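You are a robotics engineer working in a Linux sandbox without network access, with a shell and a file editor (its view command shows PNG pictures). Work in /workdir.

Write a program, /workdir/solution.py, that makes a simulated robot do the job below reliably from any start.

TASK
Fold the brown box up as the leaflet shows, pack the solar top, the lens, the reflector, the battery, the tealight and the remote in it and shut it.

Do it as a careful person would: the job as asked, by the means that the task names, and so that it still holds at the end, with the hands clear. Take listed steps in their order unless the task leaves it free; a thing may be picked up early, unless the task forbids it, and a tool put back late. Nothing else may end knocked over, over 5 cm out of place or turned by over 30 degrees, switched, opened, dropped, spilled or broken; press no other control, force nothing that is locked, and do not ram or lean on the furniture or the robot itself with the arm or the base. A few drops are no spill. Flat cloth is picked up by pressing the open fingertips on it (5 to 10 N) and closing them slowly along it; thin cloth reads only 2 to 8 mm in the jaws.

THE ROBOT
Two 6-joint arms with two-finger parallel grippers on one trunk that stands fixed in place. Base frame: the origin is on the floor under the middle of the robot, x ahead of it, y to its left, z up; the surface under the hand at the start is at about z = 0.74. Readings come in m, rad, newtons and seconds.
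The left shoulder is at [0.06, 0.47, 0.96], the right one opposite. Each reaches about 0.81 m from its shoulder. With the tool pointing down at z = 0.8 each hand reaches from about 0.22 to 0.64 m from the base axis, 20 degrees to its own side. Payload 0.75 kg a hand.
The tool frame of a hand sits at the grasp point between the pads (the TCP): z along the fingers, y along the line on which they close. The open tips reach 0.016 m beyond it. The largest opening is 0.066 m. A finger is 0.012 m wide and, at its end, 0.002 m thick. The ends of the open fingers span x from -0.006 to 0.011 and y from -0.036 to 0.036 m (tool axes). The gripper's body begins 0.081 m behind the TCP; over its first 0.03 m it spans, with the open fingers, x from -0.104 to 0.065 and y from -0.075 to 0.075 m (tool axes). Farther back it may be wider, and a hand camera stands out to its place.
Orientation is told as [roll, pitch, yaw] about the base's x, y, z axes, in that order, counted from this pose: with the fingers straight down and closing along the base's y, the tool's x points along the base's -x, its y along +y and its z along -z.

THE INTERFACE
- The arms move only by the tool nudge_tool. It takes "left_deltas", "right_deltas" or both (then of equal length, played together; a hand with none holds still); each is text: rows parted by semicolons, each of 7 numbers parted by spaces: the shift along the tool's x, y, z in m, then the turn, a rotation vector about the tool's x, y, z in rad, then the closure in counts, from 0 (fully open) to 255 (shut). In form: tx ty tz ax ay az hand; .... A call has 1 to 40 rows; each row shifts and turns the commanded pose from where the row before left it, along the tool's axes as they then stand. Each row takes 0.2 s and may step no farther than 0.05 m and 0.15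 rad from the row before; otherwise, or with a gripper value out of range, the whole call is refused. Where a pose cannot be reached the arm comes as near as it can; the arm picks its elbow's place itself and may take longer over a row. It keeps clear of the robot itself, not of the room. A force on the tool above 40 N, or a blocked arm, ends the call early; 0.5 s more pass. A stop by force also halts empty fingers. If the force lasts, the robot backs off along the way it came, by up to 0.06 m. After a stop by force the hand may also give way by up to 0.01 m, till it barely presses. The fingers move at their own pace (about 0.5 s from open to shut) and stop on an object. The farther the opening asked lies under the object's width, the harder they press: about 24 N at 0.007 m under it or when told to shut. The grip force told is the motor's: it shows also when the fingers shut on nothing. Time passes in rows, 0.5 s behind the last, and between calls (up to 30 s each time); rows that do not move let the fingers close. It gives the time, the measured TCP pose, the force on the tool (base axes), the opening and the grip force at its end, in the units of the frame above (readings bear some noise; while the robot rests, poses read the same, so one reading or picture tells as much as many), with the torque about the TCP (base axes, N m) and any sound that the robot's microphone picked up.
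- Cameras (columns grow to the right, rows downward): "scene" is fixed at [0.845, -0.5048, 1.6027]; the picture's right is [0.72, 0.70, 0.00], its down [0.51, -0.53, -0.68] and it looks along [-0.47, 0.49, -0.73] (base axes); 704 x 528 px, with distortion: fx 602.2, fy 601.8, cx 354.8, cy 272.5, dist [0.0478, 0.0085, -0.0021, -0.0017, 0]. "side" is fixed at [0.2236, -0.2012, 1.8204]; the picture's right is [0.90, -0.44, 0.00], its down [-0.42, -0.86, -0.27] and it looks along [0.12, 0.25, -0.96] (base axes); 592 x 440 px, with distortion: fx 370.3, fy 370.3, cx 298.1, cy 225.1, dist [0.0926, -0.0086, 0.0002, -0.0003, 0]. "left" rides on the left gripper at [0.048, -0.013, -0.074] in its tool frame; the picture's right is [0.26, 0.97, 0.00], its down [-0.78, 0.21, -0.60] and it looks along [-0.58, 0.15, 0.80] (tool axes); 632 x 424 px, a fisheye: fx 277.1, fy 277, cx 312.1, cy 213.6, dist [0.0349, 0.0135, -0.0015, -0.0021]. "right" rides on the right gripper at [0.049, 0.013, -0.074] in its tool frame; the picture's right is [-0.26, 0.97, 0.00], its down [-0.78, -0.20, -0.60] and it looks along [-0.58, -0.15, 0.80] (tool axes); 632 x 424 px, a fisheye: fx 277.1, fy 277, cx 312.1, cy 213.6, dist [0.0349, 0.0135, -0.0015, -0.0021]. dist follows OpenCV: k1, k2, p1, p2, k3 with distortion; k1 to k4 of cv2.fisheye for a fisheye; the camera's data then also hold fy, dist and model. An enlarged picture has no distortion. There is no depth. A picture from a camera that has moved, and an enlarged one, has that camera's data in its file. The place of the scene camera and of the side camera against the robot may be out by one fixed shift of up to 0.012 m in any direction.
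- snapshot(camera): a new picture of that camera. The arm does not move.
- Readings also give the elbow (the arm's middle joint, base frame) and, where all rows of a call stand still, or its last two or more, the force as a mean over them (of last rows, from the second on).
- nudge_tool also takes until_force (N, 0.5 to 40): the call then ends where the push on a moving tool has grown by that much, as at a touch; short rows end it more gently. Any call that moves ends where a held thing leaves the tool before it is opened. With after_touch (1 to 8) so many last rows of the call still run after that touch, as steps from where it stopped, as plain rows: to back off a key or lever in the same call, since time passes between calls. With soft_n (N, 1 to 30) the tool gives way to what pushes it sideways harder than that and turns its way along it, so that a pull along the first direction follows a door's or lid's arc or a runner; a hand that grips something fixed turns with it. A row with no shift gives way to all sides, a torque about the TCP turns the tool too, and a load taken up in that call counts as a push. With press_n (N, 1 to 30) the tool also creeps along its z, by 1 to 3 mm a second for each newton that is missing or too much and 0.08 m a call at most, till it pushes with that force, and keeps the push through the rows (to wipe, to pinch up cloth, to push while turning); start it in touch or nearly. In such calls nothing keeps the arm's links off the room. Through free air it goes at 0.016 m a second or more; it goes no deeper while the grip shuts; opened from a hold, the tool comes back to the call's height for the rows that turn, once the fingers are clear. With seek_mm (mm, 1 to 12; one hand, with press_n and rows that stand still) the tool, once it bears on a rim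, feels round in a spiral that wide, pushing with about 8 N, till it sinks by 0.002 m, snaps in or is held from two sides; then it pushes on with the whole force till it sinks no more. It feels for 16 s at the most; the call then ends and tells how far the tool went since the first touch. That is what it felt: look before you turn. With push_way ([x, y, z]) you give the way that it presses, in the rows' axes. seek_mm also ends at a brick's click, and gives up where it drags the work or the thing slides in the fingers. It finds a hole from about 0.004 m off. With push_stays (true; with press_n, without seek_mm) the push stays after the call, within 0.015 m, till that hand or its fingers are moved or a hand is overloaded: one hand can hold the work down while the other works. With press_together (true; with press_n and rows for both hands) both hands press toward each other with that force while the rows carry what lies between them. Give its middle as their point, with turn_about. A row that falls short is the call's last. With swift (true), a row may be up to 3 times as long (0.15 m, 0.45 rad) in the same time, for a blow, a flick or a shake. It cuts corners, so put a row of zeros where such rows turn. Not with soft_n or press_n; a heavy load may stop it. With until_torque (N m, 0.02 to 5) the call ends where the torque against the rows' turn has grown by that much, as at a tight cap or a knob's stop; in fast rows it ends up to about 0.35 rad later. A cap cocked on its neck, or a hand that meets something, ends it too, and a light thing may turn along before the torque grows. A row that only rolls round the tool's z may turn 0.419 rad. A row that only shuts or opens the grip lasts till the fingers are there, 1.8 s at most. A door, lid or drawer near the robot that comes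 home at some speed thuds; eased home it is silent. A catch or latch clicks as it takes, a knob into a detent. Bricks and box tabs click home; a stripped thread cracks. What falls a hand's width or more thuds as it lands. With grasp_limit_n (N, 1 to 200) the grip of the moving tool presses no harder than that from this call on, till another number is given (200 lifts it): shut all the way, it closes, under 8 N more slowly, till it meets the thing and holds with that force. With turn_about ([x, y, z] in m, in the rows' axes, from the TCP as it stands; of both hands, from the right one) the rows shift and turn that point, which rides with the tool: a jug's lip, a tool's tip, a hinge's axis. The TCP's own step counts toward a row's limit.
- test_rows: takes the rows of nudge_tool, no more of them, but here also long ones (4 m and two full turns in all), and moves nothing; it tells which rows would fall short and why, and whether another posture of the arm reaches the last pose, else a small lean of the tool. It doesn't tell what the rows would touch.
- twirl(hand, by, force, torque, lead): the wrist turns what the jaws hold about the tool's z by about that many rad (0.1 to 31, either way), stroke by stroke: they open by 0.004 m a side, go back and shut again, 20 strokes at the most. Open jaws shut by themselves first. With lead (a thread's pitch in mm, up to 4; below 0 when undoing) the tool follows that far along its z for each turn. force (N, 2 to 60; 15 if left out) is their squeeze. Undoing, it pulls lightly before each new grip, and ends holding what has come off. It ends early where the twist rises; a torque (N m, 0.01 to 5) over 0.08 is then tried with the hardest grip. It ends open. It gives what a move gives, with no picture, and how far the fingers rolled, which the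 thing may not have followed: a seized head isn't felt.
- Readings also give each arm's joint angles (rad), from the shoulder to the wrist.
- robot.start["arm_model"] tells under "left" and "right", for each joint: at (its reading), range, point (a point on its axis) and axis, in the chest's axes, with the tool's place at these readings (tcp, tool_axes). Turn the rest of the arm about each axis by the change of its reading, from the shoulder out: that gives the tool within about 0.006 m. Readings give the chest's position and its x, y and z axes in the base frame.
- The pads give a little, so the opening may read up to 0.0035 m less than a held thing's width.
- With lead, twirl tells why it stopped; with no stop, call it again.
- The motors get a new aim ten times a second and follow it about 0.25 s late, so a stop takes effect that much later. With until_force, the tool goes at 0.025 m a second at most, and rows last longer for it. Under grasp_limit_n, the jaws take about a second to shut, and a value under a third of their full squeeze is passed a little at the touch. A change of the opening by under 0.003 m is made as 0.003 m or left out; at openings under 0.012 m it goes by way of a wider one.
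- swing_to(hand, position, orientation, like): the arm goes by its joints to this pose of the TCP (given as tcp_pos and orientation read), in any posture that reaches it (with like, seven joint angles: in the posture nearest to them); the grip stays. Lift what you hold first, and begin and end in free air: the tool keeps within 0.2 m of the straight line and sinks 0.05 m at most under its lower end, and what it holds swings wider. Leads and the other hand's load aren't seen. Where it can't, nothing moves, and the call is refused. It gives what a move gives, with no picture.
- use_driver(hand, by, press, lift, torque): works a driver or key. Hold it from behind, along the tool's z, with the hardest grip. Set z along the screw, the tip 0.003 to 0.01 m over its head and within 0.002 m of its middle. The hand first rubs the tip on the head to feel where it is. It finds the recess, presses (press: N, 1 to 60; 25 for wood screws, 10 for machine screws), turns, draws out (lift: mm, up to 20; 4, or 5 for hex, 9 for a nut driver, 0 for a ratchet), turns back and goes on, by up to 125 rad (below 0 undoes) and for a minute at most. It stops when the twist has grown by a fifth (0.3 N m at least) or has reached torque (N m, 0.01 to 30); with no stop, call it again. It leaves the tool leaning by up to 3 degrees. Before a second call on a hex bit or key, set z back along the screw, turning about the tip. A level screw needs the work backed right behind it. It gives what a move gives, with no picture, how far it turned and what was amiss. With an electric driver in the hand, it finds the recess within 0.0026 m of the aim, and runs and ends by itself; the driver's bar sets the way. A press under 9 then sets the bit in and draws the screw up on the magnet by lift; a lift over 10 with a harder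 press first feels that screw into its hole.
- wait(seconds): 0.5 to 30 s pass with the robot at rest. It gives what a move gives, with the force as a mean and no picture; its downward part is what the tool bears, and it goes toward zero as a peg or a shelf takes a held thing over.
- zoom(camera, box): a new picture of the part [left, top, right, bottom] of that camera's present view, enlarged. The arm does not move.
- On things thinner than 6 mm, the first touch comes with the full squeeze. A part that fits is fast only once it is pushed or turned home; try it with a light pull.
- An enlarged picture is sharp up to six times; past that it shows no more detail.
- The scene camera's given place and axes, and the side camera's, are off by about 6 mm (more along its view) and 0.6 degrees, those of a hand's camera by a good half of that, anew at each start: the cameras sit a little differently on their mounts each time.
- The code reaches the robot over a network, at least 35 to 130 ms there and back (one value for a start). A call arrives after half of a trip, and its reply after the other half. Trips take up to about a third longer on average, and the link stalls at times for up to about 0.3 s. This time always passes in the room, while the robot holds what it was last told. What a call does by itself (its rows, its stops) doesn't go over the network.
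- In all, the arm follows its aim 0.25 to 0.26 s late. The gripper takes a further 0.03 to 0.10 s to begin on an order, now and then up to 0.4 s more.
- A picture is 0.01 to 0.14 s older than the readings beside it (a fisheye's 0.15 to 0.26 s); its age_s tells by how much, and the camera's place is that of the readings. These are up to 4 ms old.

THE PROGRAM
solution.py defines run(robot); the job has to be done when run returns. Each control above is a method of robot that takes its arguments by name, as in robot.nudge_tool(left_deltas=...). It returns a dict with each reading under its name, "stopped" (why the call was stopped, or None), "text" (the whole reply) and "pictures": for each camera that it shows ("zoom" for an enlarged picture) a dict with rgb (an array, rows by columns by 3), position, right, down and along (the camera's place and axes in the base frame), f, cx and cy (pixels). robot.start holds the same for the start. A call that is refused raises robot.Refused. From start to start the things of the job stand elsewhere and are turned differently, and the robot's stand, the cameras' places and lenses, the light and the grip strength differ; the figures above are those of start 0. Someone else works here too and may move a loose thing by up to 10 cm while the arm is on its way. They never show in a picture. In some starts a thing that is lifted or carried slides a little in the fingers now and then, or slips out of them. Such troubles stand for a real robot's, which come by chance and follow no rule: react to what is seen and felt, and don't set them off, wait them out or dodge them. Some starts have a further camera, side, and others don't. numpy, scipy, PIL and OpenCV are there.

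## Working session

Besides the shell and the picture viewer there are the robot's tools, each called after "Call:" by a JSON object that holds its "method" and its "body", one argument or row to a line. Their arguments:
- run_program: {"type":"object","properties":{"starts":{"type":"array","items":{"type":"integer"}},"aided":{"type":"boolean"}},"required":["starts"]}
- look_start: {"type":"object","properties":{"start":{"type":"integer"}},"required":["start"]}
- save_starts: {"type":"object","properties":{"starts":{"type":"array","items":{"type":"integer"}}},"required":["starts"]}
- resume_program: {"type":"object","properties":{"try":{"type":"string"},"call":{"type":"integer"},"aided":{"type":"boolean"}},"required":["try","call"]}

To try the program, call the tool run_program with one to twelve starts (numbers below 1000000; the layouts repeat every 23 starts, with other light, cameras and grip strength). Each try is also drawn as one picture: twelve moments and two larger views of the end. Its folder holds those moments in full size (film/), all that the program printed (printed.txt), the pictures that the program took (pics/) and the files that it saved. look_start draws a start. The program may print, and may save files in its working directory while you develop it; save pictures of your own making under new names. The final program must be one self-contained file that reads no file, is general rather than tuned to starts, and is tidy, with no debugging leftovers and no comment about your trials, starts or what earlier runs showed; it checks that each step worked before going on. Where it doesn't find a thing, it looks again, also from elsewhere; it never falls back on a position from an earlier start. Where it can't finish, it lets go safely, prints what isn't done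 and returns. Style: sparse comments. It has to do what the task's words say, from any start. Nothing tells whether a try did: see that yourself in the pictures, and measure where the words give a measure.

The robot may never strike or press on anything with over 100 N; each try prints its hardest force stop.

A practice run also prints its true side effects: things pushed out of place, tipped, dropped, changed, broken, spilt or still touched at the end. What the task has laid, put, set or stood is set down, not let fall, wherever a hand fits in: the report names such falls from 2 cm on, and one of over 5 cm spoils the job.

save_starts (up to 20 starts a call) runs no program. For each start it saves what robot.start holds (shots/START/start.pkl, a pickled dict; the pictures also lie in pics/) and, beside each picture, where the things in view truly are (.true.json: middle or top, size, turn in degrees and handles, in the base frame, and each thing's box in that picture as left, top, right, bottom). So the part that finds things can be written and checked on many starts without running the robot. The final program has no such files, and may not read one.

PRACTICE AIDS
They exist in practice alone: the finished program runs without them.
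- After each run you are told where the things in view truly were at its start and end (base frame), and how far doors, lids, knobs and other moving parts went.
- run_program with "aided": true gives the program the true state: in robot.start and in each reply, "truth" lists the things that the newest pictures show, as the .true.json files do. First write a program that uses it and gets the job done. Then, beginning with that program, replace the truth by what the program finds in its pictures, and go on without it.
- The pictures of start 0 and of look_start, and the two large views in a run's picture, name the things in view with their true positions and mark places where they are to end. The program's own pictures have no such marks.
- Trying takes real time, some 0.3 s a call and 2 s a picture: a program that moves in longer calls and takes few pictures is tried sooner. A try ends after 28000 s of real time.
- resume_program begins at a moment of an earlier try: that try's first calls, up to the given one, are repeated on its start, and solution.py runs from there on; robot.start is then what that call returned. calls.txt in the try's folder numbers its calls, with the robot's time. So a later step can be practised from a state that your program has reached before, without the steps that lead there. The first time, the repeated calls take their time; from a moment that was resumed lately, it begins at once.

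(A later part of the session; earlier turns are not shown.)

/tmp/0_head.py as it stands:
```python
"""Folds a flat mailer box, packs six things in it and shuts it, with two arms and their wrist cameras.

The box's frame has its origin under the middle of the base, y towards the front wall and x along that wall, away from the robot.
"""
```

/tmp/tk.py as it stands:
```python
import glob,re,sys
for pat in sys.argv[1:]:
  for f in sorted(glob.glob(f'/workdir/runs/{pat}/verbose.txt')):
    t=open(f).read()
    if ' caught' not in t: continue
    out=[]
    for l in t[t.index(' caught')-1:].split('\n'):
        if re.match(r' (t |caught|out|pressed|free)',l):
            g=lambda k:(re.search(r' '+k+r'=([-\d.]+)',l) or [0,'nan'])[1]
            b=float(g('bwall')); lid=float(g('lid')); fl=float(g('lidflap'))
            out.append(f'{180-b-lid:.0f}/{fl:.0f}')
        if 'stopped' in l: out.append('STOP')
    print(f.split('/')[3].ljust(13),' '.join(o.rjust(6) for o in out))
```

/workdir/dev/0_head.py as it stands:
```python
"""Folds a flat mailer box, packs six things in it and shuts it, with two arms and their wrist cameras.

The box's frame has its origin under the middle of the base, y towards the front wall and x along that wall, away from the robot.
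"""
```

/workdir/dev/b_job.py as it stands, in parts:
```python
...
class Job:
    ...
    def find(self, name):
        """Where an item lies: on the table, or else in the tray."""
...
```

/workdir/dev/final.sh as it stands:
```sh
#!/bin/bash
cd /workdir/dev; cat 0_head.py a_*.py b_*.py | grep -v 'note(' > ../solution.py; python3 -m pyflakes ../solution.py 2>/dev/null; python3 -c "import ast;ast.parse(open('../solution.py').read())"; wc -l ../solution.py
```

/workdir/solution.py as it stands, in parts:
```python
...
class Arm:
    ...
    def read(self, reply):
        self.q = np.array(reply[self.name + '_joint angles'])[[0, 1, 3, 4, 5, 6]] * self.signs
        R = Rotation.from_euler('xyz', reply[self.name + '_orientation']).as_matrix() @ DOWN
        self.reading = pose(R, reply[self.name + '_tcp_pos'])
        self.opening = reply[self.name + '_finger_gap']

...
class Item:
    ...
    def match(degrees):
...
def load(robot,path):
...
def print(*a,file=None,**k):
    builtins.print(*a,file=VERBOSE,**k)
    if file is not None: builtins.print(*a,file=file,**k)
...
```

Call:
{"method": "run_program", "body": {
  "starts": [132,129,57,68,106,53,61,122],
  "aided": true
}}

```text
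start 132: the program ran to its end; ended at 1809 s after 873 calls; force stops 0; side effects: none; picture: runs/086_start132/film.png
truly, at the start (base frame, m): brown box middle [0.39, -0.06, 0.741], turned -154.0 degrees; solar top middle [0.317, 0.252, 0.75], turned -1.0 degrees; brown box inside top [0.391, -0.062, 0.743], turned -154.0 degrees; lens middle [0.291, 0.403, 0.751], turned -30.0 degrees; reflector middle [0.481, 0.204, 0.752], turned -30.0 degrees; battery middle [0.4, 0.375, 0.748], turned -4.0 degrees; tealight middle [0.468, 0.363, 0.753], turned -13.0 degrees; remote middle [0.555, 0.349, 0.748], turned -1.0 degrees; brown box front wall middle [0.332, 0.059, 0.741], turned to -0.0 degrees (shut 90.0, open 0.0); brown box right front ear middle [0.218, 0.003, 0.741], turned to -0.0 degrees (shut 90.0, open 0.0); brown box wall top middle [0.319, 0.084, 0.741], turned to -0.0 degrees (shut 90.0, open 0.0); brown box inner wall middle [0.307, 0.11, 0.741], turned to 0.0 degrees (shut 90.0, open 0.0); brown box right side middle [0.276, -0.116, 0.741], turned to 0.0 degrees (shut 90.0, open 0.0); brown box left front ear middle [0.446, 0.114, 0.741], turned to -0.0 degrees (shut 90.0, open 0.0); brown box left side middle [0.504, -0.005, 0.741], turned to 0.0 degrees (shut 90.0, open 0.0); brown box back wall middle [0.448, -0.179, 0.741], turned to -0.0 degrees (shut 90.0, open 0.0)
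truly, at the end (base frame, m): brown box middle [0.413, 0.191, 0.741], turned 178.0 degrees; solar top middle [0.45, 0.128, 0.753], turned 12.0 degrees; brown box inside top [0.413, 0.189, 0.743], turned 178.0 degrees; lens middle [0.371, 0.136, 0.754], turned -168.0 degrees; reflector middle [0.45, 0.184, 0.755], turned -47.0 degrees; battery middle [0.373, 0.196, 0.751], turned -92.0 degrees; tealight middle [0.374, 0.248, 0.756], turned -63.0 degrees; remote middle [0.457, 0.248, 0.751], turned -93.0 degrees; brown box right side middle [0.312, 0.195, 0.767], turned to 90.3 degrees (shut 90.0, open 0.0); brown box right front ear middle [0.345, 0.298, 0.767], turned to 89.6 degrees (shut 90.0, open 0.0); brown box right lid wing middle [0.318, 0.191, 0.771], turned to 96.2 degrees (shut 90.0, open 0.0); brown box wall top middle [0.417, 0.295, 0.793], turned to 88.1 degrees (shut 90.0, open 0.0); brown box lid flap middle [0.417, 0.286, 0.768], turned to 86.5 degrees (shut 90.0, open 0.0); brown box inner wall middle [0.417, 0.291, 0.768], turned to 91.1 degrees (shut 90.0, open 0.0); brown box lid middle [0.413, 0.184, 0.791], turned to 93.3 degrees (shut 90.0, open 0.0); brown box front wall middle [0.417, 0.298, 0.767], turned to 89.4 degrees (shut 90.0, open 0.0)
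truly, parts that move: brown box front wall turns from 90 (shut) to 0 (open) degrees: -0 at the start, -0.1 to 90.5 on the way, 89.4 at the end; brown box right front ear turns from 90 (shut) to 0 (open) degrees: -0 at the start, -59.1 to 154.7 on the way, 89.6 at the end; brown box wall top turns from 90 (shut) to 0 (open) degrees: -0 at the start, -0.2 to 98.5 on the way, 88.1 at the end; brown box inner wall turns from 90 (shut) to 0 (open) degrees: 0 at the start, 0 to 109.9 on the way, 91.1 at the end; brown box right side turns from 90 (shut) to 0 (open) degrees: 0 at the start, 0 to 155 on the way, 90.3 at the end; brown box left front ear turns from 90 (shut) to 0 (open) degrees: -0 at the start, -65.7 to 158 on the way, 89.6 at the end; brown box left side turns from 90 (shut) to 0 (open) degrees: 0 at the start, 0 to 156.9 on the way, 90.3 at the end; brown box back wall turns from 90 (shut) to 0 (open) degrees: -0 at the start, -3.1 to 90.5 on the way, 87.6 at the end
DONE

start 129: the program ran to its end; ended at 1763 s after 817 calls; force stops 0; side effects: none; picture: runs/086_start129/film.png
truly, at the start (base frame, m): brown box middle [0.416, -0.064, 0.741], turned 174.0 degrees; solar top middle [0.357, 0.218, 0.75], turned -3.0 degrees; brown box inside top [0.415, -0.065, 0.743], turned 174.0 degrees; lens middle [0.341, 0.322, 0.751], turned -23.0 degrees; reflector middle [0.449, 0.211, 0.752], turned -23.0 degrees; battery middle [0.442, 0.337, 0.748], turned 18.0 degrees; tealight middle [0.519, 0.215, 0.753], turned 7.0 degrees; remote middle [0.642, 0.23, 0.748], turned -4.0 degrees; brown box right side middle [0.289, -0.049, 0.741], turned to 0.0 degrees (shut 90.0, open 0.0); brown box right front ear middle [0.304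, 0.082, 0.741], turned to -0.0 degrees (shut 90.0, open 0.0); brown box front wall middle [0.43, 0.068, 0.741], turned to -0.0 degrees (shut 90.0, open 0.0); brown box right back ear middle [0.275, -0.18, 0.741], turned to 0.0 degrees (shut 90.0, open 0.0); brown box wall top middle [0.434, 0.096, 0.741], turned to -0.0 degrees (shut 90.0, open 0.0); brown box inner wall middle [0.437, 0.125, 0.741], turned to 0.0 degrees (shut 90.0, open 0.0); brown box back wall middle [0.401, -0.195, 0.741], turned to -0.0 degrees (shut 90.0, open 0.0); brown box left side middle [0.542, -0.078, 0.741], turned to 0.0 degrees (shut 90.0, open 0.0)
truly, at the end (base frame, m): brown box middle [0.409, 0.197, 0.741], turned 179.0 degrees; solar top middle [0.449, 0.135, 0.753], turned -19.0 degrees; brown box inside top [0.409, 0.195, 0.743], turned 179.0 degrees; lens middle [0.366, 0.135, 0.754], turned -56.0 degrees; reflector middle [0.447, 0.188, 0.755], turned -70.0 degrees; battery middle [0.367, 0.197, 0.751], turned 87.0 degrees; tealight middle [0.372, 0.254, 0.756], turned -39.0 degrees; remote middle [0.451, 0.252, 0.751], turned -92.0 degrees; brown box right side middle [0.307, 0.199, 0.767], turned to 89.9 degrees (shut 90.0, open 0.0); brown box right lid wing middle [0.313, 0.195, 0.772], turned to 95.1 degrees (shut 90.0, open 0.0); brown box right front ear middle [0.338, 0.302, 0.767], turned to 89.6 degrees (shut 90.0, open 0.0); brown box wall top middle [0.41, 0.3, 0.793], turned to 87.8 degrees (shut 90.0, open 0.0); brown box lid flap middle [0.41, 0.292, 0.771], turned to 87.2 degrees (shut 90.0, open 0.0); brown box lid middle [0.408, 0.19, 0.792], turned to 92.5 degrees (shut 90.0, open 0.0); brown box inner wall middle [0.41, 0.297, 0.768], turned to 91.4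 degrees (shut 90.0, open 0.0); brown box front wall middle [0.41, 0.304, 0.767], turned to 89.4 degrees (shut 90.0, open 0.0)
truly, parts that move: brown box right side turns from 90 (shut) to 0 (open) degrees: 0 at the start, -0.1 to 153 on the way, 89.9 at the end; brown box right front ear turns from 90 (shut) to 0 (open) degrees: -0 at the start, -53.3 to 156.9 on the way, 89.6 at the end; brown box front wall turns from 90 (shut) to 0 (open) degrees: -0 at the start, -0.1 to 90.5 on the way, 89.4 at the end; brown box right back ear turns from 90 (shut) to 0 (open) degrees: 0 at the start, -53.2 to 153.9 on the way, 89.5 at the end; brown box wall top turns from 90 (shut) to 0 (open) degrees: -0 at the start, -0 to 98.5 on the way, 87.8 at the end; brown box inner wall turns from 90 (shut) to 0 (open) degrees: 0 at the start, 0 to 109.5 on the way, 91.4 at the end; brown box back wall turns from 90 (shut) to 0 (open) degrees: -0 at the start, -3.2 to 90.5 on the way, 87.6 at the end; brown box left side turns from 90 (shut) to 0 (open) degrees: 0 at the start, 0 to 157 on the way, 90.8 at the end
DONE

start 57: the program ran to its end; ended at 1823 s after 834 calls; force stops 1, the hardest at 40 N; side effects: none; picture: runs/086_start57/film.png
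truly, at the start (base frame, m): brown box middle [0.449, -0.04, 0.741], turned -160.0 degrees; solar top middle [0.374, 0.242, 0.75], turned 1.0 degrees; brown box inside top [0.449, -0.041, 0.743], turned -160.0 degrees; lens middle [0.371, 0.324, 0.751], turned 13.0 degrees; reflector middle [0.459, 0.262, 0.752], turned -3.0 degrees; battery middle [0.444, 0.36, 0.748], turned -7.0 degrees; tealight middle [0.564, 0.19, 0.753], turned -6.0 degrees; remote middle [0.562, 0.337, 0.748], turned -11.0 degrees; brown box right front ear middle [0.284, 0.041, 0.741], turned to -0.0 degrees (shut 90.0, open 0.0); brown box right side middle [0.329, -0.083, 0.741], turned to 0.0 degrees (shut 90.0, open 0.0); brown box front wall middle [0.403, 0.085, 0.741], turned to -0.0 degrees (shut 90.0, open 0.0); brown box wall top middle [0.394, 0.112, 0.741], turned to -0.0 degrees (shut 90.0, open 0.0); brown box inner wall middle [0.384, 0.138, 0.741], turned to 0.0 degrees (shut 90.0, open 0.0); brown box right back ear middle [0.375, -0.207, 0.741], turned to 0.0 degrees (shut 90.0, open 0.0); brown box left front ear middle [0.523, 0.128, 0.741], turned to -0.0 degrees (shut 90.0, open 0.0); brown box back wall middle [0.494, -0.164, 0.741], turned to -0.0 degrees (shut 90.0, open 0.0)
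truly, at the end (base frame, m): brown box middle [0.393, 0.202, 0.741], turned 179.0 degrees; solar top middle [0.434, 0.145, 0.753], turned -31.0 degrees; brown box inside top [0.393, 0.201, 0.743], turned 179.0 degrees; lens middle [0.354, 0.149, 0.754], turned -18.0 degrees; reflector middle [0.437, 0.199, 0.755], turned -33.0 degrees; battery middle [0.354, 0.205, 0.751], turned -94.0 degrees; tealight middle [0.354, 0.261, 0.756], turned -37.0 degrees; remote middle [0.436, 0.258, 0.751], turned -91.0 degrees; brown box right front ear middle [0.322, 0.307, 0.767], turned to 89.6 degrees (shut 90.0, open 0.0); brown box right side middle [0.291, 0.203, 0.767], turned to 90.0 degrees (shut 90.0, open 0.0); brown box right lid wing middle [0.299, 0.2, 0.771], turned to 97.6 degrees (shut 90.0, open 0.0); brown box wall top middle [0.394, 0.306, 0.793], turned to 87.6 degrees (shut 90.0, open 0.0); brown box lid flap middle [0.394, 0.298, 0.77], turned to 86.8 degrees (shut 90.0, open 0.0); brown box inner wall middle [0.394, 0.302, 0.768], turned to 91.6 degrees (shut 90.0, open 0.0); brown box front wall middle [0.394, 0.309, 0.767], turned to 89.4 degrees (shut 90.0, open 0.0); brown box lid middle [0.393, 0.195, 0.792], turned to 92.9 degrees (shut 90.0, open 0.0)
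truly, parts that move: brown box right front ear turns from 90 (shut) to 0 (open) degrees: -0 at the start, -52.8 to 156.3 on the way, 89.6 at the end; brown box right side turns from 90 (shut) to 0 (open) degrees: 0 at the start, -0.1 to 153 on the way, 90 at the end; brown box front wall turns from 90 (shut) to 0 (open) degrees: -0 at the start, -0.1 to 90.6 on the way, 89.4 at the end; brown box wall top turns from 90 (shut) to 0 (open) degrees: -0 at the start, -0 to 98.1 on the way, 87.6 at the end; brown box inner wall turns from 90 (shut) to 0 (open) degrees: 0 at the start, 0 to 110.3 on the way, 91.6 at the end; brown box right back ear turns from 90 (shut) to 0 (open) degrees: 0 at the start, -52.8 to 154 on the way, 89.5 at the end; brown box left front ear turns from 90 (shut) to 0 (open) degrees: -0 at the start, -28.7 to 153.8 on the way, 89.6 at the end; brown box back wall turns from 90 (shut) to 0 (open) degrees: -0 at the start, -3.1 to 90.5 on the way, 87.6 at the end
DONE

start 68: the program ran to its end; ended at 1700 s after 796 calls; force stops 0; side effects: none; picture: runs/086_start68/film.png
truly, at the start (base frame, m): brown box middle [0.4, -0.038, 0.741], turned 157.0 degrees; solar top middle [0.334, 0.222, 0.75], turned 29.0 degrees; brown box inside top [0.4, -0.039, 0.743], turned 157.0 degrees; lens middle [0.371, 0.37, 0.751], turned 21.0 degrees; reflector middle [0.466, 0.24, 0.752], turned 1.0 degrees; battery middle [0.459, 0.325, 0.748], turned -17.0 degrees; tealight middle [0.596, 0.247, 0.753], turned 20.0 degrees; remote middle [0.552, 0.358, 0.748], turned -2.0 degrees; brown box right side middle [0.283, 0.012, 0.741], turned to 0.0 degrees (shut 90.0, open 0.0); brown box inner wall middle [0.475, 0.137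, 0.741], turned to 0.0 degrees (shut 90.0, open 0.0); brown box right front ear middle [0.336, 0.134, 0.741], turned to 0.0 degrees (shut 90.0, open 0.0); brown box right back ear middle [0.232, -0.109, 0.741], turned to 0.0 degrees (shut 90.0, open 0.0); brown box wall top middle [0.464, 0.111, 0.741], turned to -0.0 degrees (shut 90.0, open 0.0); brown box back wall middle [0.348, -0.159, 0.741], turned to -0.0 degrees (shut 90.0, open 0.0); brown box front wall middle [0.452, 0.084, 0.741], turned to -0.0 degrees (shut 90.0, open 0.0); stock carton middle [0.485, 0.645, 0.765], turned -91.0 degrees
truly, at the end (base frame, m): brown box middle [0.404, 0.2, 0.741], turned -179.0 degrees; lens middle [0.363, 0.135, 0.754], turned -25.0 degrees; reflector middle [0.442, 0.191, 0.755], turned -14.0 degrees; battery middle [0.363, 0.199, 0.751], turned -91.0 degrees; tealight middle [0.365, 0.254, 0.756], turned -25.0 degrees; remote middle [0.444, 0.254, 0.751], turned -89.0 degrees; brown box right front ear middle [0.33, 0.302, 0.767], turned to 89.6 degrees (shut 90.0, open 0.0); brown box right side middle [0.302, 0.199, 0.767], turned to 89.3 degrees (shut 90.0, open 0.0); brown box right lid wing middle [0.309, 0.195, 0.771], turned to 97.5 degrees (shut 90.0, open 0.0); brown box wall top middle [0.402, 0.303, 0.793], turned to 87.8 degrees (shut 90.0, open 0.0); brown box lid flap middle [0.402, 0.295, 0.769], turned to 86.8 degrees (shut 90.0, open 0.0); brown box inner wall middle [0.402, 0.3, 0.768], turned to 91.4 degrees (shut 90.0, open 0.0); brown box front wall middle [0.402, 0.307, 0.767], turned to 89.4 degrees (shut 90.0, open 0.0); brown box lid middle [0.404, 0.193, 0.792], turned to 92.9 degrees (shut 90.0, open 0.0); brown box right back ear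 middle [0.332, 0.095, 0.767], turned to 89.5 degrees (shut 90.0, open 0.0); brown box left front ear middle [0.475, 0.304, 0.767], turned to 89.6 degrees (shut 90.0, open 0.0)
truly, parts that move: brown box right side turns from 90 (shut) to 0 (open) degrees: 0 at the start, -0.1 to 149.3 on the way, 89.3 at the end; brown box inner wall turns from 90 (shut) to 0 (open) degrees: 0 at the start, 0 to 110.4 on the way, 91.4 at the end; brown box right front ear turns from 90 (shut) to 0 (open) degrees: 0 at the start, -38.9 to 152.9 on the way, 89.6 at the end; brown box right back ear turns from 90 (shut) to 0 (open) degrees: 0 at the start, -38.8 to 152.8 on the way, 89.5 at the end; brown box wall top turns from 90 (shut) to 0 (open) degrees: -0 at the start, -0 to 98.2 on the way, 87.8 at the end; brown box back wall turns from 90 (shut) to 0 (open) degrees: -0 at the start, -3.1 to 90.5 on the way, 87.6 at the end; brown box front wall turns from 90 (shut) to 0 (open) degrees: -0 at the start, -0.1 to 90.5 on the way, 89.4 at the end; brown box left lid wing turns from 90 (shut) to 0 (open) degrees: 0 at the start, 0 to 171.9 on the way, 99.2 at the end
DONE

start 106: the program ran to its end; ended at 1728 s after 812 calls; force stops 0; side effects: none; picture: runs/086_start106/film.png
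truly, at the start (base frame, m): brown box middle [0.416, -0.064, 0.741], turned 174.0 degrees; solar top middle [0.357, 0.218, 0.75], turned -3.0 degrees; brown box inside top [0.415, -0.065, 0.743], turned 174.0 degrees; lens middle [0.341, 0.322, 0.751], turned -23.0 degrees; reflector middle [0.449, 0.211, 0.752], turned -23.0 degrees; battery middle [0.442, 0.337, 0.748], turned 18.0 degrees; tealight middle [0.519, 0.215, 0.753], turned 7.0 degrees; remote middle [0.642, 0.23, 0.748], turned -4.0 degrees; brown box right side middle [0.289, -0.049, 0.741], turned to 0.0 degrees (shut 90.0, open 0.0); brown box right front ear middle [0.304, 0.082, 0.741], turned to -0.0 degrees (shut 90.0, open 0.0); brown box front wall middle [0.43, 0.068, 0.741], turned to -0.0 degrees (shut 90.0, open 0.0); brown box right back ear middle [0.275, -0.18, 0.741], turned to 0.0 degrees (shut 90.0, open 0.0); brown box wall top middle [0.434, 0.096, 0.741], turned to -0.0 degrees (shut 90.0, open 0.0); brown box inner wall middle [0.437, 0.125, 0.741], turned to 0.0 degrees (shut 90.0, open 0.0); brown box back wall middle [0.401, -0.195, 0.741], turned to -0.0 degrees (shut 90.0, open 0.0); stock carton middle [0.485, 0.645, 0.765], turned -91.0 degrees
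truly, at the end (base frame, m): brown box middle [0.409, 0.196, 0.741], turned 178.0 degrees; solar top middle [0.449, 0.134, 0.753], turned -20.0 degrees; brown box inside top [0.409, 0.195, 0.743], turned 178.0 degrees; lens middle [0.365, 0.136, 0.754], turned -57.0 degrees; reflector middle [0.449, 0.187, 0.755], turned -71.0 degrees; battery middle [0.37, 0.197, 0.751], turned 86.0 degrees; tealight middle [0.372, 0.253, 0.756], turned -41.0 degrees; remote middle [0.452, 0.25, 0.751], turned -92.0 degrees; brown box right side middle [0.307, 0.201, 0.767], turned to 90.3 degrees (shut 90.0, open 0.0); brown box right lid wing middle [0.314, 0.197, 0.772], turned to 95.9 degrees (shut 90.0, open 0.0); brown box right front ear middle [0.341, 0.303, 0.767], turned to 89.6 degrees (shut 90.0, open 0.0); brown box wall top middle [0.413, 0.3, 0.793], turned to 87.6 degrees (shut 90.0, open 0.0); brown box lid flap middle [0.413, 0.292, 0.77], turned to 87.0 degrees (shut 90.0, open 0.0); brown box lid middle [0.408, 0.189, 0.792], turned to 92.7 degrees (shut 90.0, open 0.0); brown box inner wall middle [0.413, 0.296, 0.768], turned to 91.6 degrees (shut 90.0, open 0.0); brown box front wall middle [0.413, 0.303, 0.767], turned to 89.4 degrees (shut 90.0, open 0.0)
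truly, parts that move: brown box right side turns from 90 (shut) to 0 (open) degrees: 0 at the start, 0 to 157 on the way, 90.3 at the end; brown box right front ear turns from 90 (shut) to 0 (open) degrees: -0 at the start, -65.8 to 155.6 on the way, 89.6 at the end; brown box front wall turns from 90 (shut) to 0 (open) degrees: -0 at the start, -0.1 to 90.5 on the way, 89.4 at the end; brown box right back ear turns from 90 (shut) to 0 (open) degrees: 0 at the start, -65.7 to 154.2 on the way, 89.5 at the end; brown box wall top turns from 90 (shut) to 0 (open) degrees: -0 at the start, -0 to 98.5 on the way, 87.6 at the end; brown box inner wall turns from 90 (shut) to 0 (open) degrees: 0 at the start, 0 to 111.4 on the way, 91.6 at the end; brown box back wall turns from 90 (shut) to 0 (open) degrees: -0 at the start, -3.1 to 90.5 on the way, 87.6 at the end; brown box lid turns from 90 (shut) to 0 (open) degrees: 0 at the start, -5.6 to 92.7 on the way, 92.7 at the end
DONE

start 53: the program ran to its end; ended at 1769 s after 812 calls; force stops 0; side effects: none; picture: runs/086_start53/film.png
truly, at the start (base frame, m): brown box middle [0.462, -0.051, 0.741], turned -179.0 degrees; solar top middle [0.328, 0.237, 0.75], turned 12.0 degrees; brown box inside top [0.462, -0.053, 0.743], turned -179.0 degrees; lens middle [0.311, 0.319, 0.751], turned 13.0 degrees; reflector middle [0.423, 0.219, 0.752], turned 0.0 degrees; battery middle [0.46, 0.361, 0.748], turned 7.0 degrees; tealight middle [0.532, 0.234, 0.753], turned 45.0 degrees; remote middle [0.632, 0.242, 0.748], turned 14.0 degrees; brown box right side middle [0.335, -0.054, 0.741], turned to 0.0 degrees (shut 90.0, open 0.0); brown box right front ear middle [0.332, 0.079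, 0.741], turned to -0.0 degrees (shut 90.0, open 0.0); brown box right back ear middle [0.337, -0.185, 0.741], turned to 0.0 degrees (shut 90.0, open 0.0); brown box front wall middle [0.459, 0.081, 0.741], turned to -0.0 degrees (shut 90.0, open 0.0); brown box wall top middle [0.459, 0.11, 0.741], turned to -0.0 degrees (shut 90.0, open 0.0); brown box inner wall middle [0.458, 0.138, 0.741], turned to 0.0 degrees (shut 90.0, open 0.0); brown box back wall middle [0.464, -0.184, 0.741], turned to -0.0 degrees (shut 90.0, open 0.0); brown box left side middle [0.589, -0.049, 0.741], turned to 0.0 degrees (shut 90.0, open 0.0)
truly, at the end (base frame, m): brown box middle [0.417, 0.192, 0.741], turned 178.0 degrees; solar top middle [0.453, 0.134, 0.753], turned 9.0 degrees; brown box inside top [0.417, 0.191, 0.743], turned 178.0 degrees; lens middle [0.379, 0.134, 0.754], turned -34.0 degrees; reflector middle [0.457, 0.183, 0.755], turned -46.0 degrees; battery middle [0.378, 0.194, 0.751], turned -93.0 degrees; tealight middle [0.38, 0.246, 0.756], turned -2.0 degrees; brown box right lid wing middle [0.322, 0.192, 0.772], turned to 94.1 degrees (shut 90.0, open 0.0); brown box right side middle [0.316, 0.196, 0.767], turned to 90.0 degrees (shut 90.0, open 0.0); brown box right front ear middle [0.349, 0.298, 0.767], turned to 89.6 degrees (shut 90.0, open 0.0); brown box wall top middle [0.421, 0.296, 0.793], turned to 88.6 degrees (shut 90.0, open 0.0); brown box lid flap middle [0.421, 0.288, 0.772], turned to 87.3 degrees (shut 90.0, open 0.0); brown box lid middle [0.417, 0.185, 0.793], turned to 92.3 degrees (shut 90.0, open 0.0); brown box inner wall middle [0.421, 0.292, 0.768], turned to 90.6 degrees (shut 90.0, open 0.0); brown box front wall middle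 [0.421, 0.299, 0.767], turned to 89.4 degrees (shut 90.0, open 0.0); brown box right back ear middle [0.341, 0.092, 0.767], turned to 89.5 degrees (shut 90.0, open 0.0)
truly, parts that move: brown box right side turns from 90 (shut) to 0 (open) degrees: 0 at the start, 0 to 154.5 on the way, 90 at the end; brown box right front ear turns from 90 (shut) to 0 (open) degrees: -0 at the start, -57.9 to 155.9 on the way, 89.6 at the end; brown box right back ear turns from 90 (shut) to 0 (open) degrees: 0 at the start, -57.9 to 154.9 on the way, 89.5 at the end; brown box front wall turns from 90 (shut) to 0 (open) degrees: -0 at the start, -0.1 to 90.5 on the way, 89.4 at the end; brown box wall top turns from 90 (shut) to 0 (open) degrees: -0 at the start, -0 to 98.1 on the way, 88.6 at the end; brown box inner wall turns from 90 (shut) to 0 (open) degrees: 0 at the start, -0.1 to 110.2 on the way, 90.6 at the end; brown box back wall turns from 90 (shut) to 0 (open) degrees: -0 at the start, -3 to 90.5 on the way, 87.5 at the end; brown box left side turns from 90 (shut) to 0 (open) degrees: 0 at the start, 0 to 150.5 on the way, 89.7 at the end
DONE

start 61: the program ran to its end; ended at 1742 s after 811 calls; force stops 0; side effects: none; picture: runs/086_start61/film.png
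truly, at the start (base frame, m): brown box middle [0.478, 0.006, 0.741], turned 165.0 degrees; solar top middle [0.34, 0.224, 0.75], turned -26.0 degrees; brown box inside top [0.478, 0.004, 0.743], turned 165.0 degrees; lens middle [0.344, 0.304, 0.751], turned 9.0 degrees; reflector middle [0.421, 0.277, 0.752], turned 16.0 degrees; battery middle [0.445, 0.345, 0.748], turned 6.0 degrees; tealight middle [0.522, 0.266, 0.753], turned -15.0 degrees; remote middle [0.535, 0.35, 0.748], turned 33.0 degrees; brown box right side middle [0.355, 0.04, 0.741], turned to 0.0 degrees (shut 90.0, open 0.0); brown box right back ear middle [0.321, -0.087, 0.741], turned to 0.0 degrees (shut 90.0, open 0.0); brown box back wall middle [0.443, -0.122, 0.741], turned to -0.0 degrees (shut 90.0, open 0.0); brown box right front ear middle [0.391, 0.167, 0.741], turned to -0.0 degrees (shut 90.0, open 0.0); brown box right lid wing middle [0.295, -0.216, 0.741], turned to 0.0 degrees (shut 90.0, open 0.0); brown box front wall middle [0.513, 0.133, 0.741], turned to -0.0 degrees (shut 90.0, open 0.0); brown box lid middle [0.409, -0.244, 0.741], turned to 0.0 degrees (shut 90.0, open 0.0); brown box left side middle [0.601, -0.028, 0.741], turned to 0.0 degrees (shut 90.0, open 0.0)
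truly, at the end (base frame, m): brown box middle [0.413, 0.195, 0.741], turned 178.0 degrees; solar top middle [0.449, 0.132, 0.753], turned -43.0 degrees; brown box inside top [0.413, 0.193, 0.743], turned 178.0 degrees; lens middle [0.368, 0.134, 0.754], turned -23.0 degrees; reflector middle [0.455, 0.187, 0.755], turned -15.0 degrees; battery middle [0.372, 0.197, 0.751], turned -91.0 degrees; tealight middle [0.375, 0.246, 0.756], turned -61.0 degrees; remote middle [0.454, 0.245, 0.751], turned -94.0 degrees; brown box right side middle [0.311, 0.198, 0.767], turned to 89.9 degrees (shut 90.0, open 0.0); brown box right lid wing middle [0.318, 0.194, 0.772], turned to 97.5 degrees (shut 90.0, open 0.0); brown box right front ear middle [0.344, 0.3, 0.767], turned to 89.6 degrees (shut 90.0, open 0.0); brown box wall top middle [0.416, 0.298, 0.793], turned to 88.8 degrees (shut 90.0, open 0.0); brown box lid flap middle [0.416, 0.29, 0.771], turned to 87.1 degrees (shut 90.0, open 0.0); brown box lid middle [0.413, 0.188, 0.792], turned to 92.6 degrees (shut 90.0, open 0.0); brown box inner wall middle [0.416, 0.294, 0.768], turned to 90.4 degrees (shut 90.0, open 0.0); brown box front wall middle [0.416, 0.302, 0.767], turned to 89.4 degrees (shut 90.0, open 0.0)
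truly, parts that move: brown box right side turns from 90 (shut) to 0 (open) degrees: 0 at the start, 0 to 152.9 on the way, 89.9 at the end; brown box right back ear turns from 90 (shut) to 0 (open) degrees: 0 at the start, -52.1 to 153.9 on the way, 89.5 at the end; brown box back wall turns from 90 (shut) to 0 (open) degrees: -0 at the start, -3.1 to 90.5 on the way, 87.6 at the end; brown box right front ear turns from 90 (shut) to 0 (open) degrees: -0 at the start, -52.2 to 156.9 on the way, 89.6 at the end; brown box right lid wing turns from 90 (shut) to 0 (open) degrees: 0 at the start, 0 to 172 on the way, 97.5 at the end; brown box front wall turns from 90 (shut) to 0 (open) degrees: -0 at the start, -0.1 to 90.5 on the way, 89.4 at the end; brown box lid turns from 90 (shut) to 0 (open) degrees: 0 at the start, -5.6 to 92.6 on the way, 92.6 at the end; brown box left side turns from 90 (shut) to 0 (open) degrees: 0 at the start, 0 to 150.8 on the way, 89.8 at the end
DONE

start 122: the program ran to its end; ended at 1695 s after 794 calls; force stops 0; side effects: none; picture: runs/086_start122/film.png
truly, at the start (base frame, m): brown box middle [0.462, -0.051, 0.741], turned -179.0 degrees; solar top middle [0.328, 0.237, 0.75], turned 12.0 degrees; brown box inside top [0.462, -0.053, 0.743], turned -179.0 degrees; lens middle [0.311, 0.319, 0.751], turned 13.0 degrees; reflector middle [0.423, 0.219, 0.752], turned 0.0 degrees; battery middle [0.46, 0.361, 0.748], turned 7.0 degrees; tealight middle [0.532, 0.234, 0.753], turned 45.0 degrees; remote middle [0.632, 0.242, 0.748], turned 14.0 degrees; brown box right side middle [0.335, -0.054, 0.741], turned to 0.0 degrees (shut 90.0, open 0.0); brown box right front ear middle [0.332,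 0.079, 0.741], turned to -0.0 degrees (shut 90.0, open 0.0); brown box right back ear middle [0.337, -0.185, 0.741], turned to 0.0 degrees (shut 90.0, open 0.0); brown box front wall middle [0.459, 0.081, 0.741], turned to -0.0 degrees (shut 90.0, open 0.0); brown box wall top middle [0.459, 0.11, 0.741], turned to -0.0 degrees (shut 90.0, open 0.0); brown box inner wall middle [0.458, 0.138, 0.741], turned to 0.0 degrees (shut 90.0, open 0.0); brown box back wall middle [0.464, -0.184, 0.741], turned to -0.0 degrees (shut 90.0, open 0.0); stock carton middle [0.485, 0.645, 0.765], turned -91.0 degrees
truly, at the end (base frame, m): brown box middle [0.413, 0.194, 0.741], turned 179.0 degrees; solar top middle [0.453, 0.133, 0.753], turned -5.0 degrees; brown box inside top [0.413, 0.193, 0.743], turned 179.0 degrees; lens middle [0.372, 0.142, 0.754], turned -34.0 degrees; reflector middle [0.454, 0.184, 0.755], turned -46.0 degrees; battery middle [0.374, 0.194, 0.751], turned -93.0 degrees; tealight middle [0.376, 0.25, 0.756], turned -1.0 degrees; remote middle [0.456, 0.249, 0.751], turned -91.0 degrees; brown box right front ear middle [0.343, 0.299, 0.767], turned to 89.6 degrees (shut 90.0, open 0.0); brown box right lid wing middle [0.318, 0.193, 0.773], turned to 96.0 degrees (shut 90.0, open 0.0); brown box right side middle [0.311, 0.196, 0.767], turned to 90.2 degrees (shut 90.0, open 0.0); brown box wall top middle [0.415, 0.298, 0.793], turned to 89.2 degrees (shut 90.0, open 0.0); brown box lid flap middle [0.415, 0.289, 0.772], turned to 87.4 degrees (shut 90.0, open 0.0); brown box lid middle [0.413, 0.187, 0.793], turned to 92.2 degrees (shut 90.0, open 0.0); brown box inner wall middle [0.415, 0.294, 0.768], turned to 90.0 degrees (shut 90.0, open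 0.0); brown box front wall middle [0.415, 0.301, 0.767], turned to 89.4 degrees (shut 90.0, open 0.0)
truly, parts that move: brown box right side turns from 90 (shut) to 0 (open) degrees: 0 at the start, 0 to 157.6 on the way, 90.2 at the end; brown box right front ear turns from 90 (shut) to 0 (open) degrees: -0 at the start, -68 to 156.6 on the way, 89.6 at the end; brown box right back ear turns from 90 (shut) to 0 (open) degrees: 0 at the start, -68 to 156 on the way, 89.5 at the end; brown box front wall turns from 90 (shut) to 0 (open) degrees: -0 at the start, -0.1 to 90.6 on the way, 89.4 at the end; brown box wall top turns from 90 (shut) to 0 (open) degrees: -0 at the start, -0 to 98.4 on the way, 89.2 at the end; brown box inner wall turns from 90 (shut) to 0 (open) degrees: 0 at the start, 0 to 109.8 on the way, 90 at the end; brown box back wall turns from 90 (shut) to 0 (open) degrees: -0 at the start, -3.1 to 90.5 on the way, 87.5 at the end; brown box right lid wing turns from 90 (shut) to 0 (open) degrees: 0 at the start, 0 to 172 on the way, 96 at the end
DONE
```

```bash
cd /workdir; dev/final.sh; cp solution.py bak/final_1835.py; mkdir -p bak/dev_1835; cp dev/0_head.py dev/a_*.py dev/b_job.py bak/dev_1835/; python3 /tmp/tk.py '086*'; python3 - <<'E'
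import glob,re,pickle
for f in sorted(glob.glob('/workdir/runs/086_*/verbose.txt')):
    t0=t=open(f).read()
    t=t[t.index('## creasing the front'):]; t=t[:t.find('## solar')]
    g=lambda l,k:float((re.search(' '+k+r'=([-\d.]+)',l) or [0,'nan'])[1])
    o=[f"{g(l,'walltop'):.0f}/{g(l,'innerwall'):.0f}" for l in t.split('\n') if re.match(r' a (165|195|240) ',l)]
    lk=[l for l in t.split('\n') if l.startswith(' lock')]
    e=[e for e in pickle.load(open(f[:-11]+'log.pkl','rb')) if e['tag']=='creasing the front wall'][0]
    tag=''; st=[]
    for l in t0.split('\n'):
        if l.startswith('##'):
            tag=l[3:]
            if not re.search(r' 0 call',l) and 'moving' not in l: st.append('RETRY '+tag)
        if l.startswith('stopped') and 'left the tool' not in l: st.append('STOP '+tag+l[24:42])
    print(f[23:26].rstrip('/'),'sides %.0f/%.0f'%(e['angles']['near side'],e['angles']['far side']),*o,'L',f"{g(lk[-1],'walltop'):.0f}",t.count('## seating'),st)
E
```

```text
1547 ../solution.py
086_start106   30/61  28/61  27/70  27/84  28/97 26/101 22/100 17/100  13/98  11/93 nan/91 nan/87 -0/nan
086_start122   30/58  28/58  27/69  28/86  28/99 27/102 22/105 17/103 14/102 11/101  10/91 nan/88  0/nan
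086_start129   31/59  28/60  28/69  28/85  28/95 26/100 23/102  17/98  13/96  10/94 nan/91 nan/88 -0/nan
086_start132   29/57  28/57  26/66  27/85  27/99 26/104 22/106 17/105 13/104 10/103   9/91 nan/87 -1/nan
086_start53    29/60  29/60  28/70  28/86  28/98 27/105 22/105 18/103 14/101  10/99  10/91 nan/88  0/nan
086_start57    30/59  29/59  27/69  27/79  27/93 26/103 23/104 18/103 14/102  10/98 nan/91 nan/87 -0/nan
086_start61    30/58  28/58  27/68  28/80  28/97 26/101 22/102 18/101  13/98  11/94 nan/91 nan/87 -0/nan
086_start68    30/58  28/60  27/67  27/82  28/95 26/100 22/102 17/101  13/97  10/92   9/91 nan/87 -0/nan
106 sides 92/92 69/12 97/9 97/54 L 70 2 []
122 sides 91/92 68/12 95/9 98/50 L 77 1 []
129 sides 91/91 67/12 97/10 98/51 L 76 1 ['RETRY remote 1 call 532']
132 sides 92/91 70/12 96/9 98/48 L 69 2 []
53 sides 91/90 68/12 95/9 98/51 L 78 1 []
57 sides 91/89 69/12 93/10 97/52 L 75 1 ['STOP creasing the far wing 0 call 56418 (left hand): th', 'RETRY creasing the far wing 1 call 596']
61 sides 91/90 67/13 95/10 96/54 L 77 1 []
68 sides 90/87 67/13 92/11 97/52 L 76 1 []
```

```bash
cd /workdir; cmp solution.py bak/final_1835.py && echo same; wc -l solution.py
```

```text
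same
1547 solution.py
```

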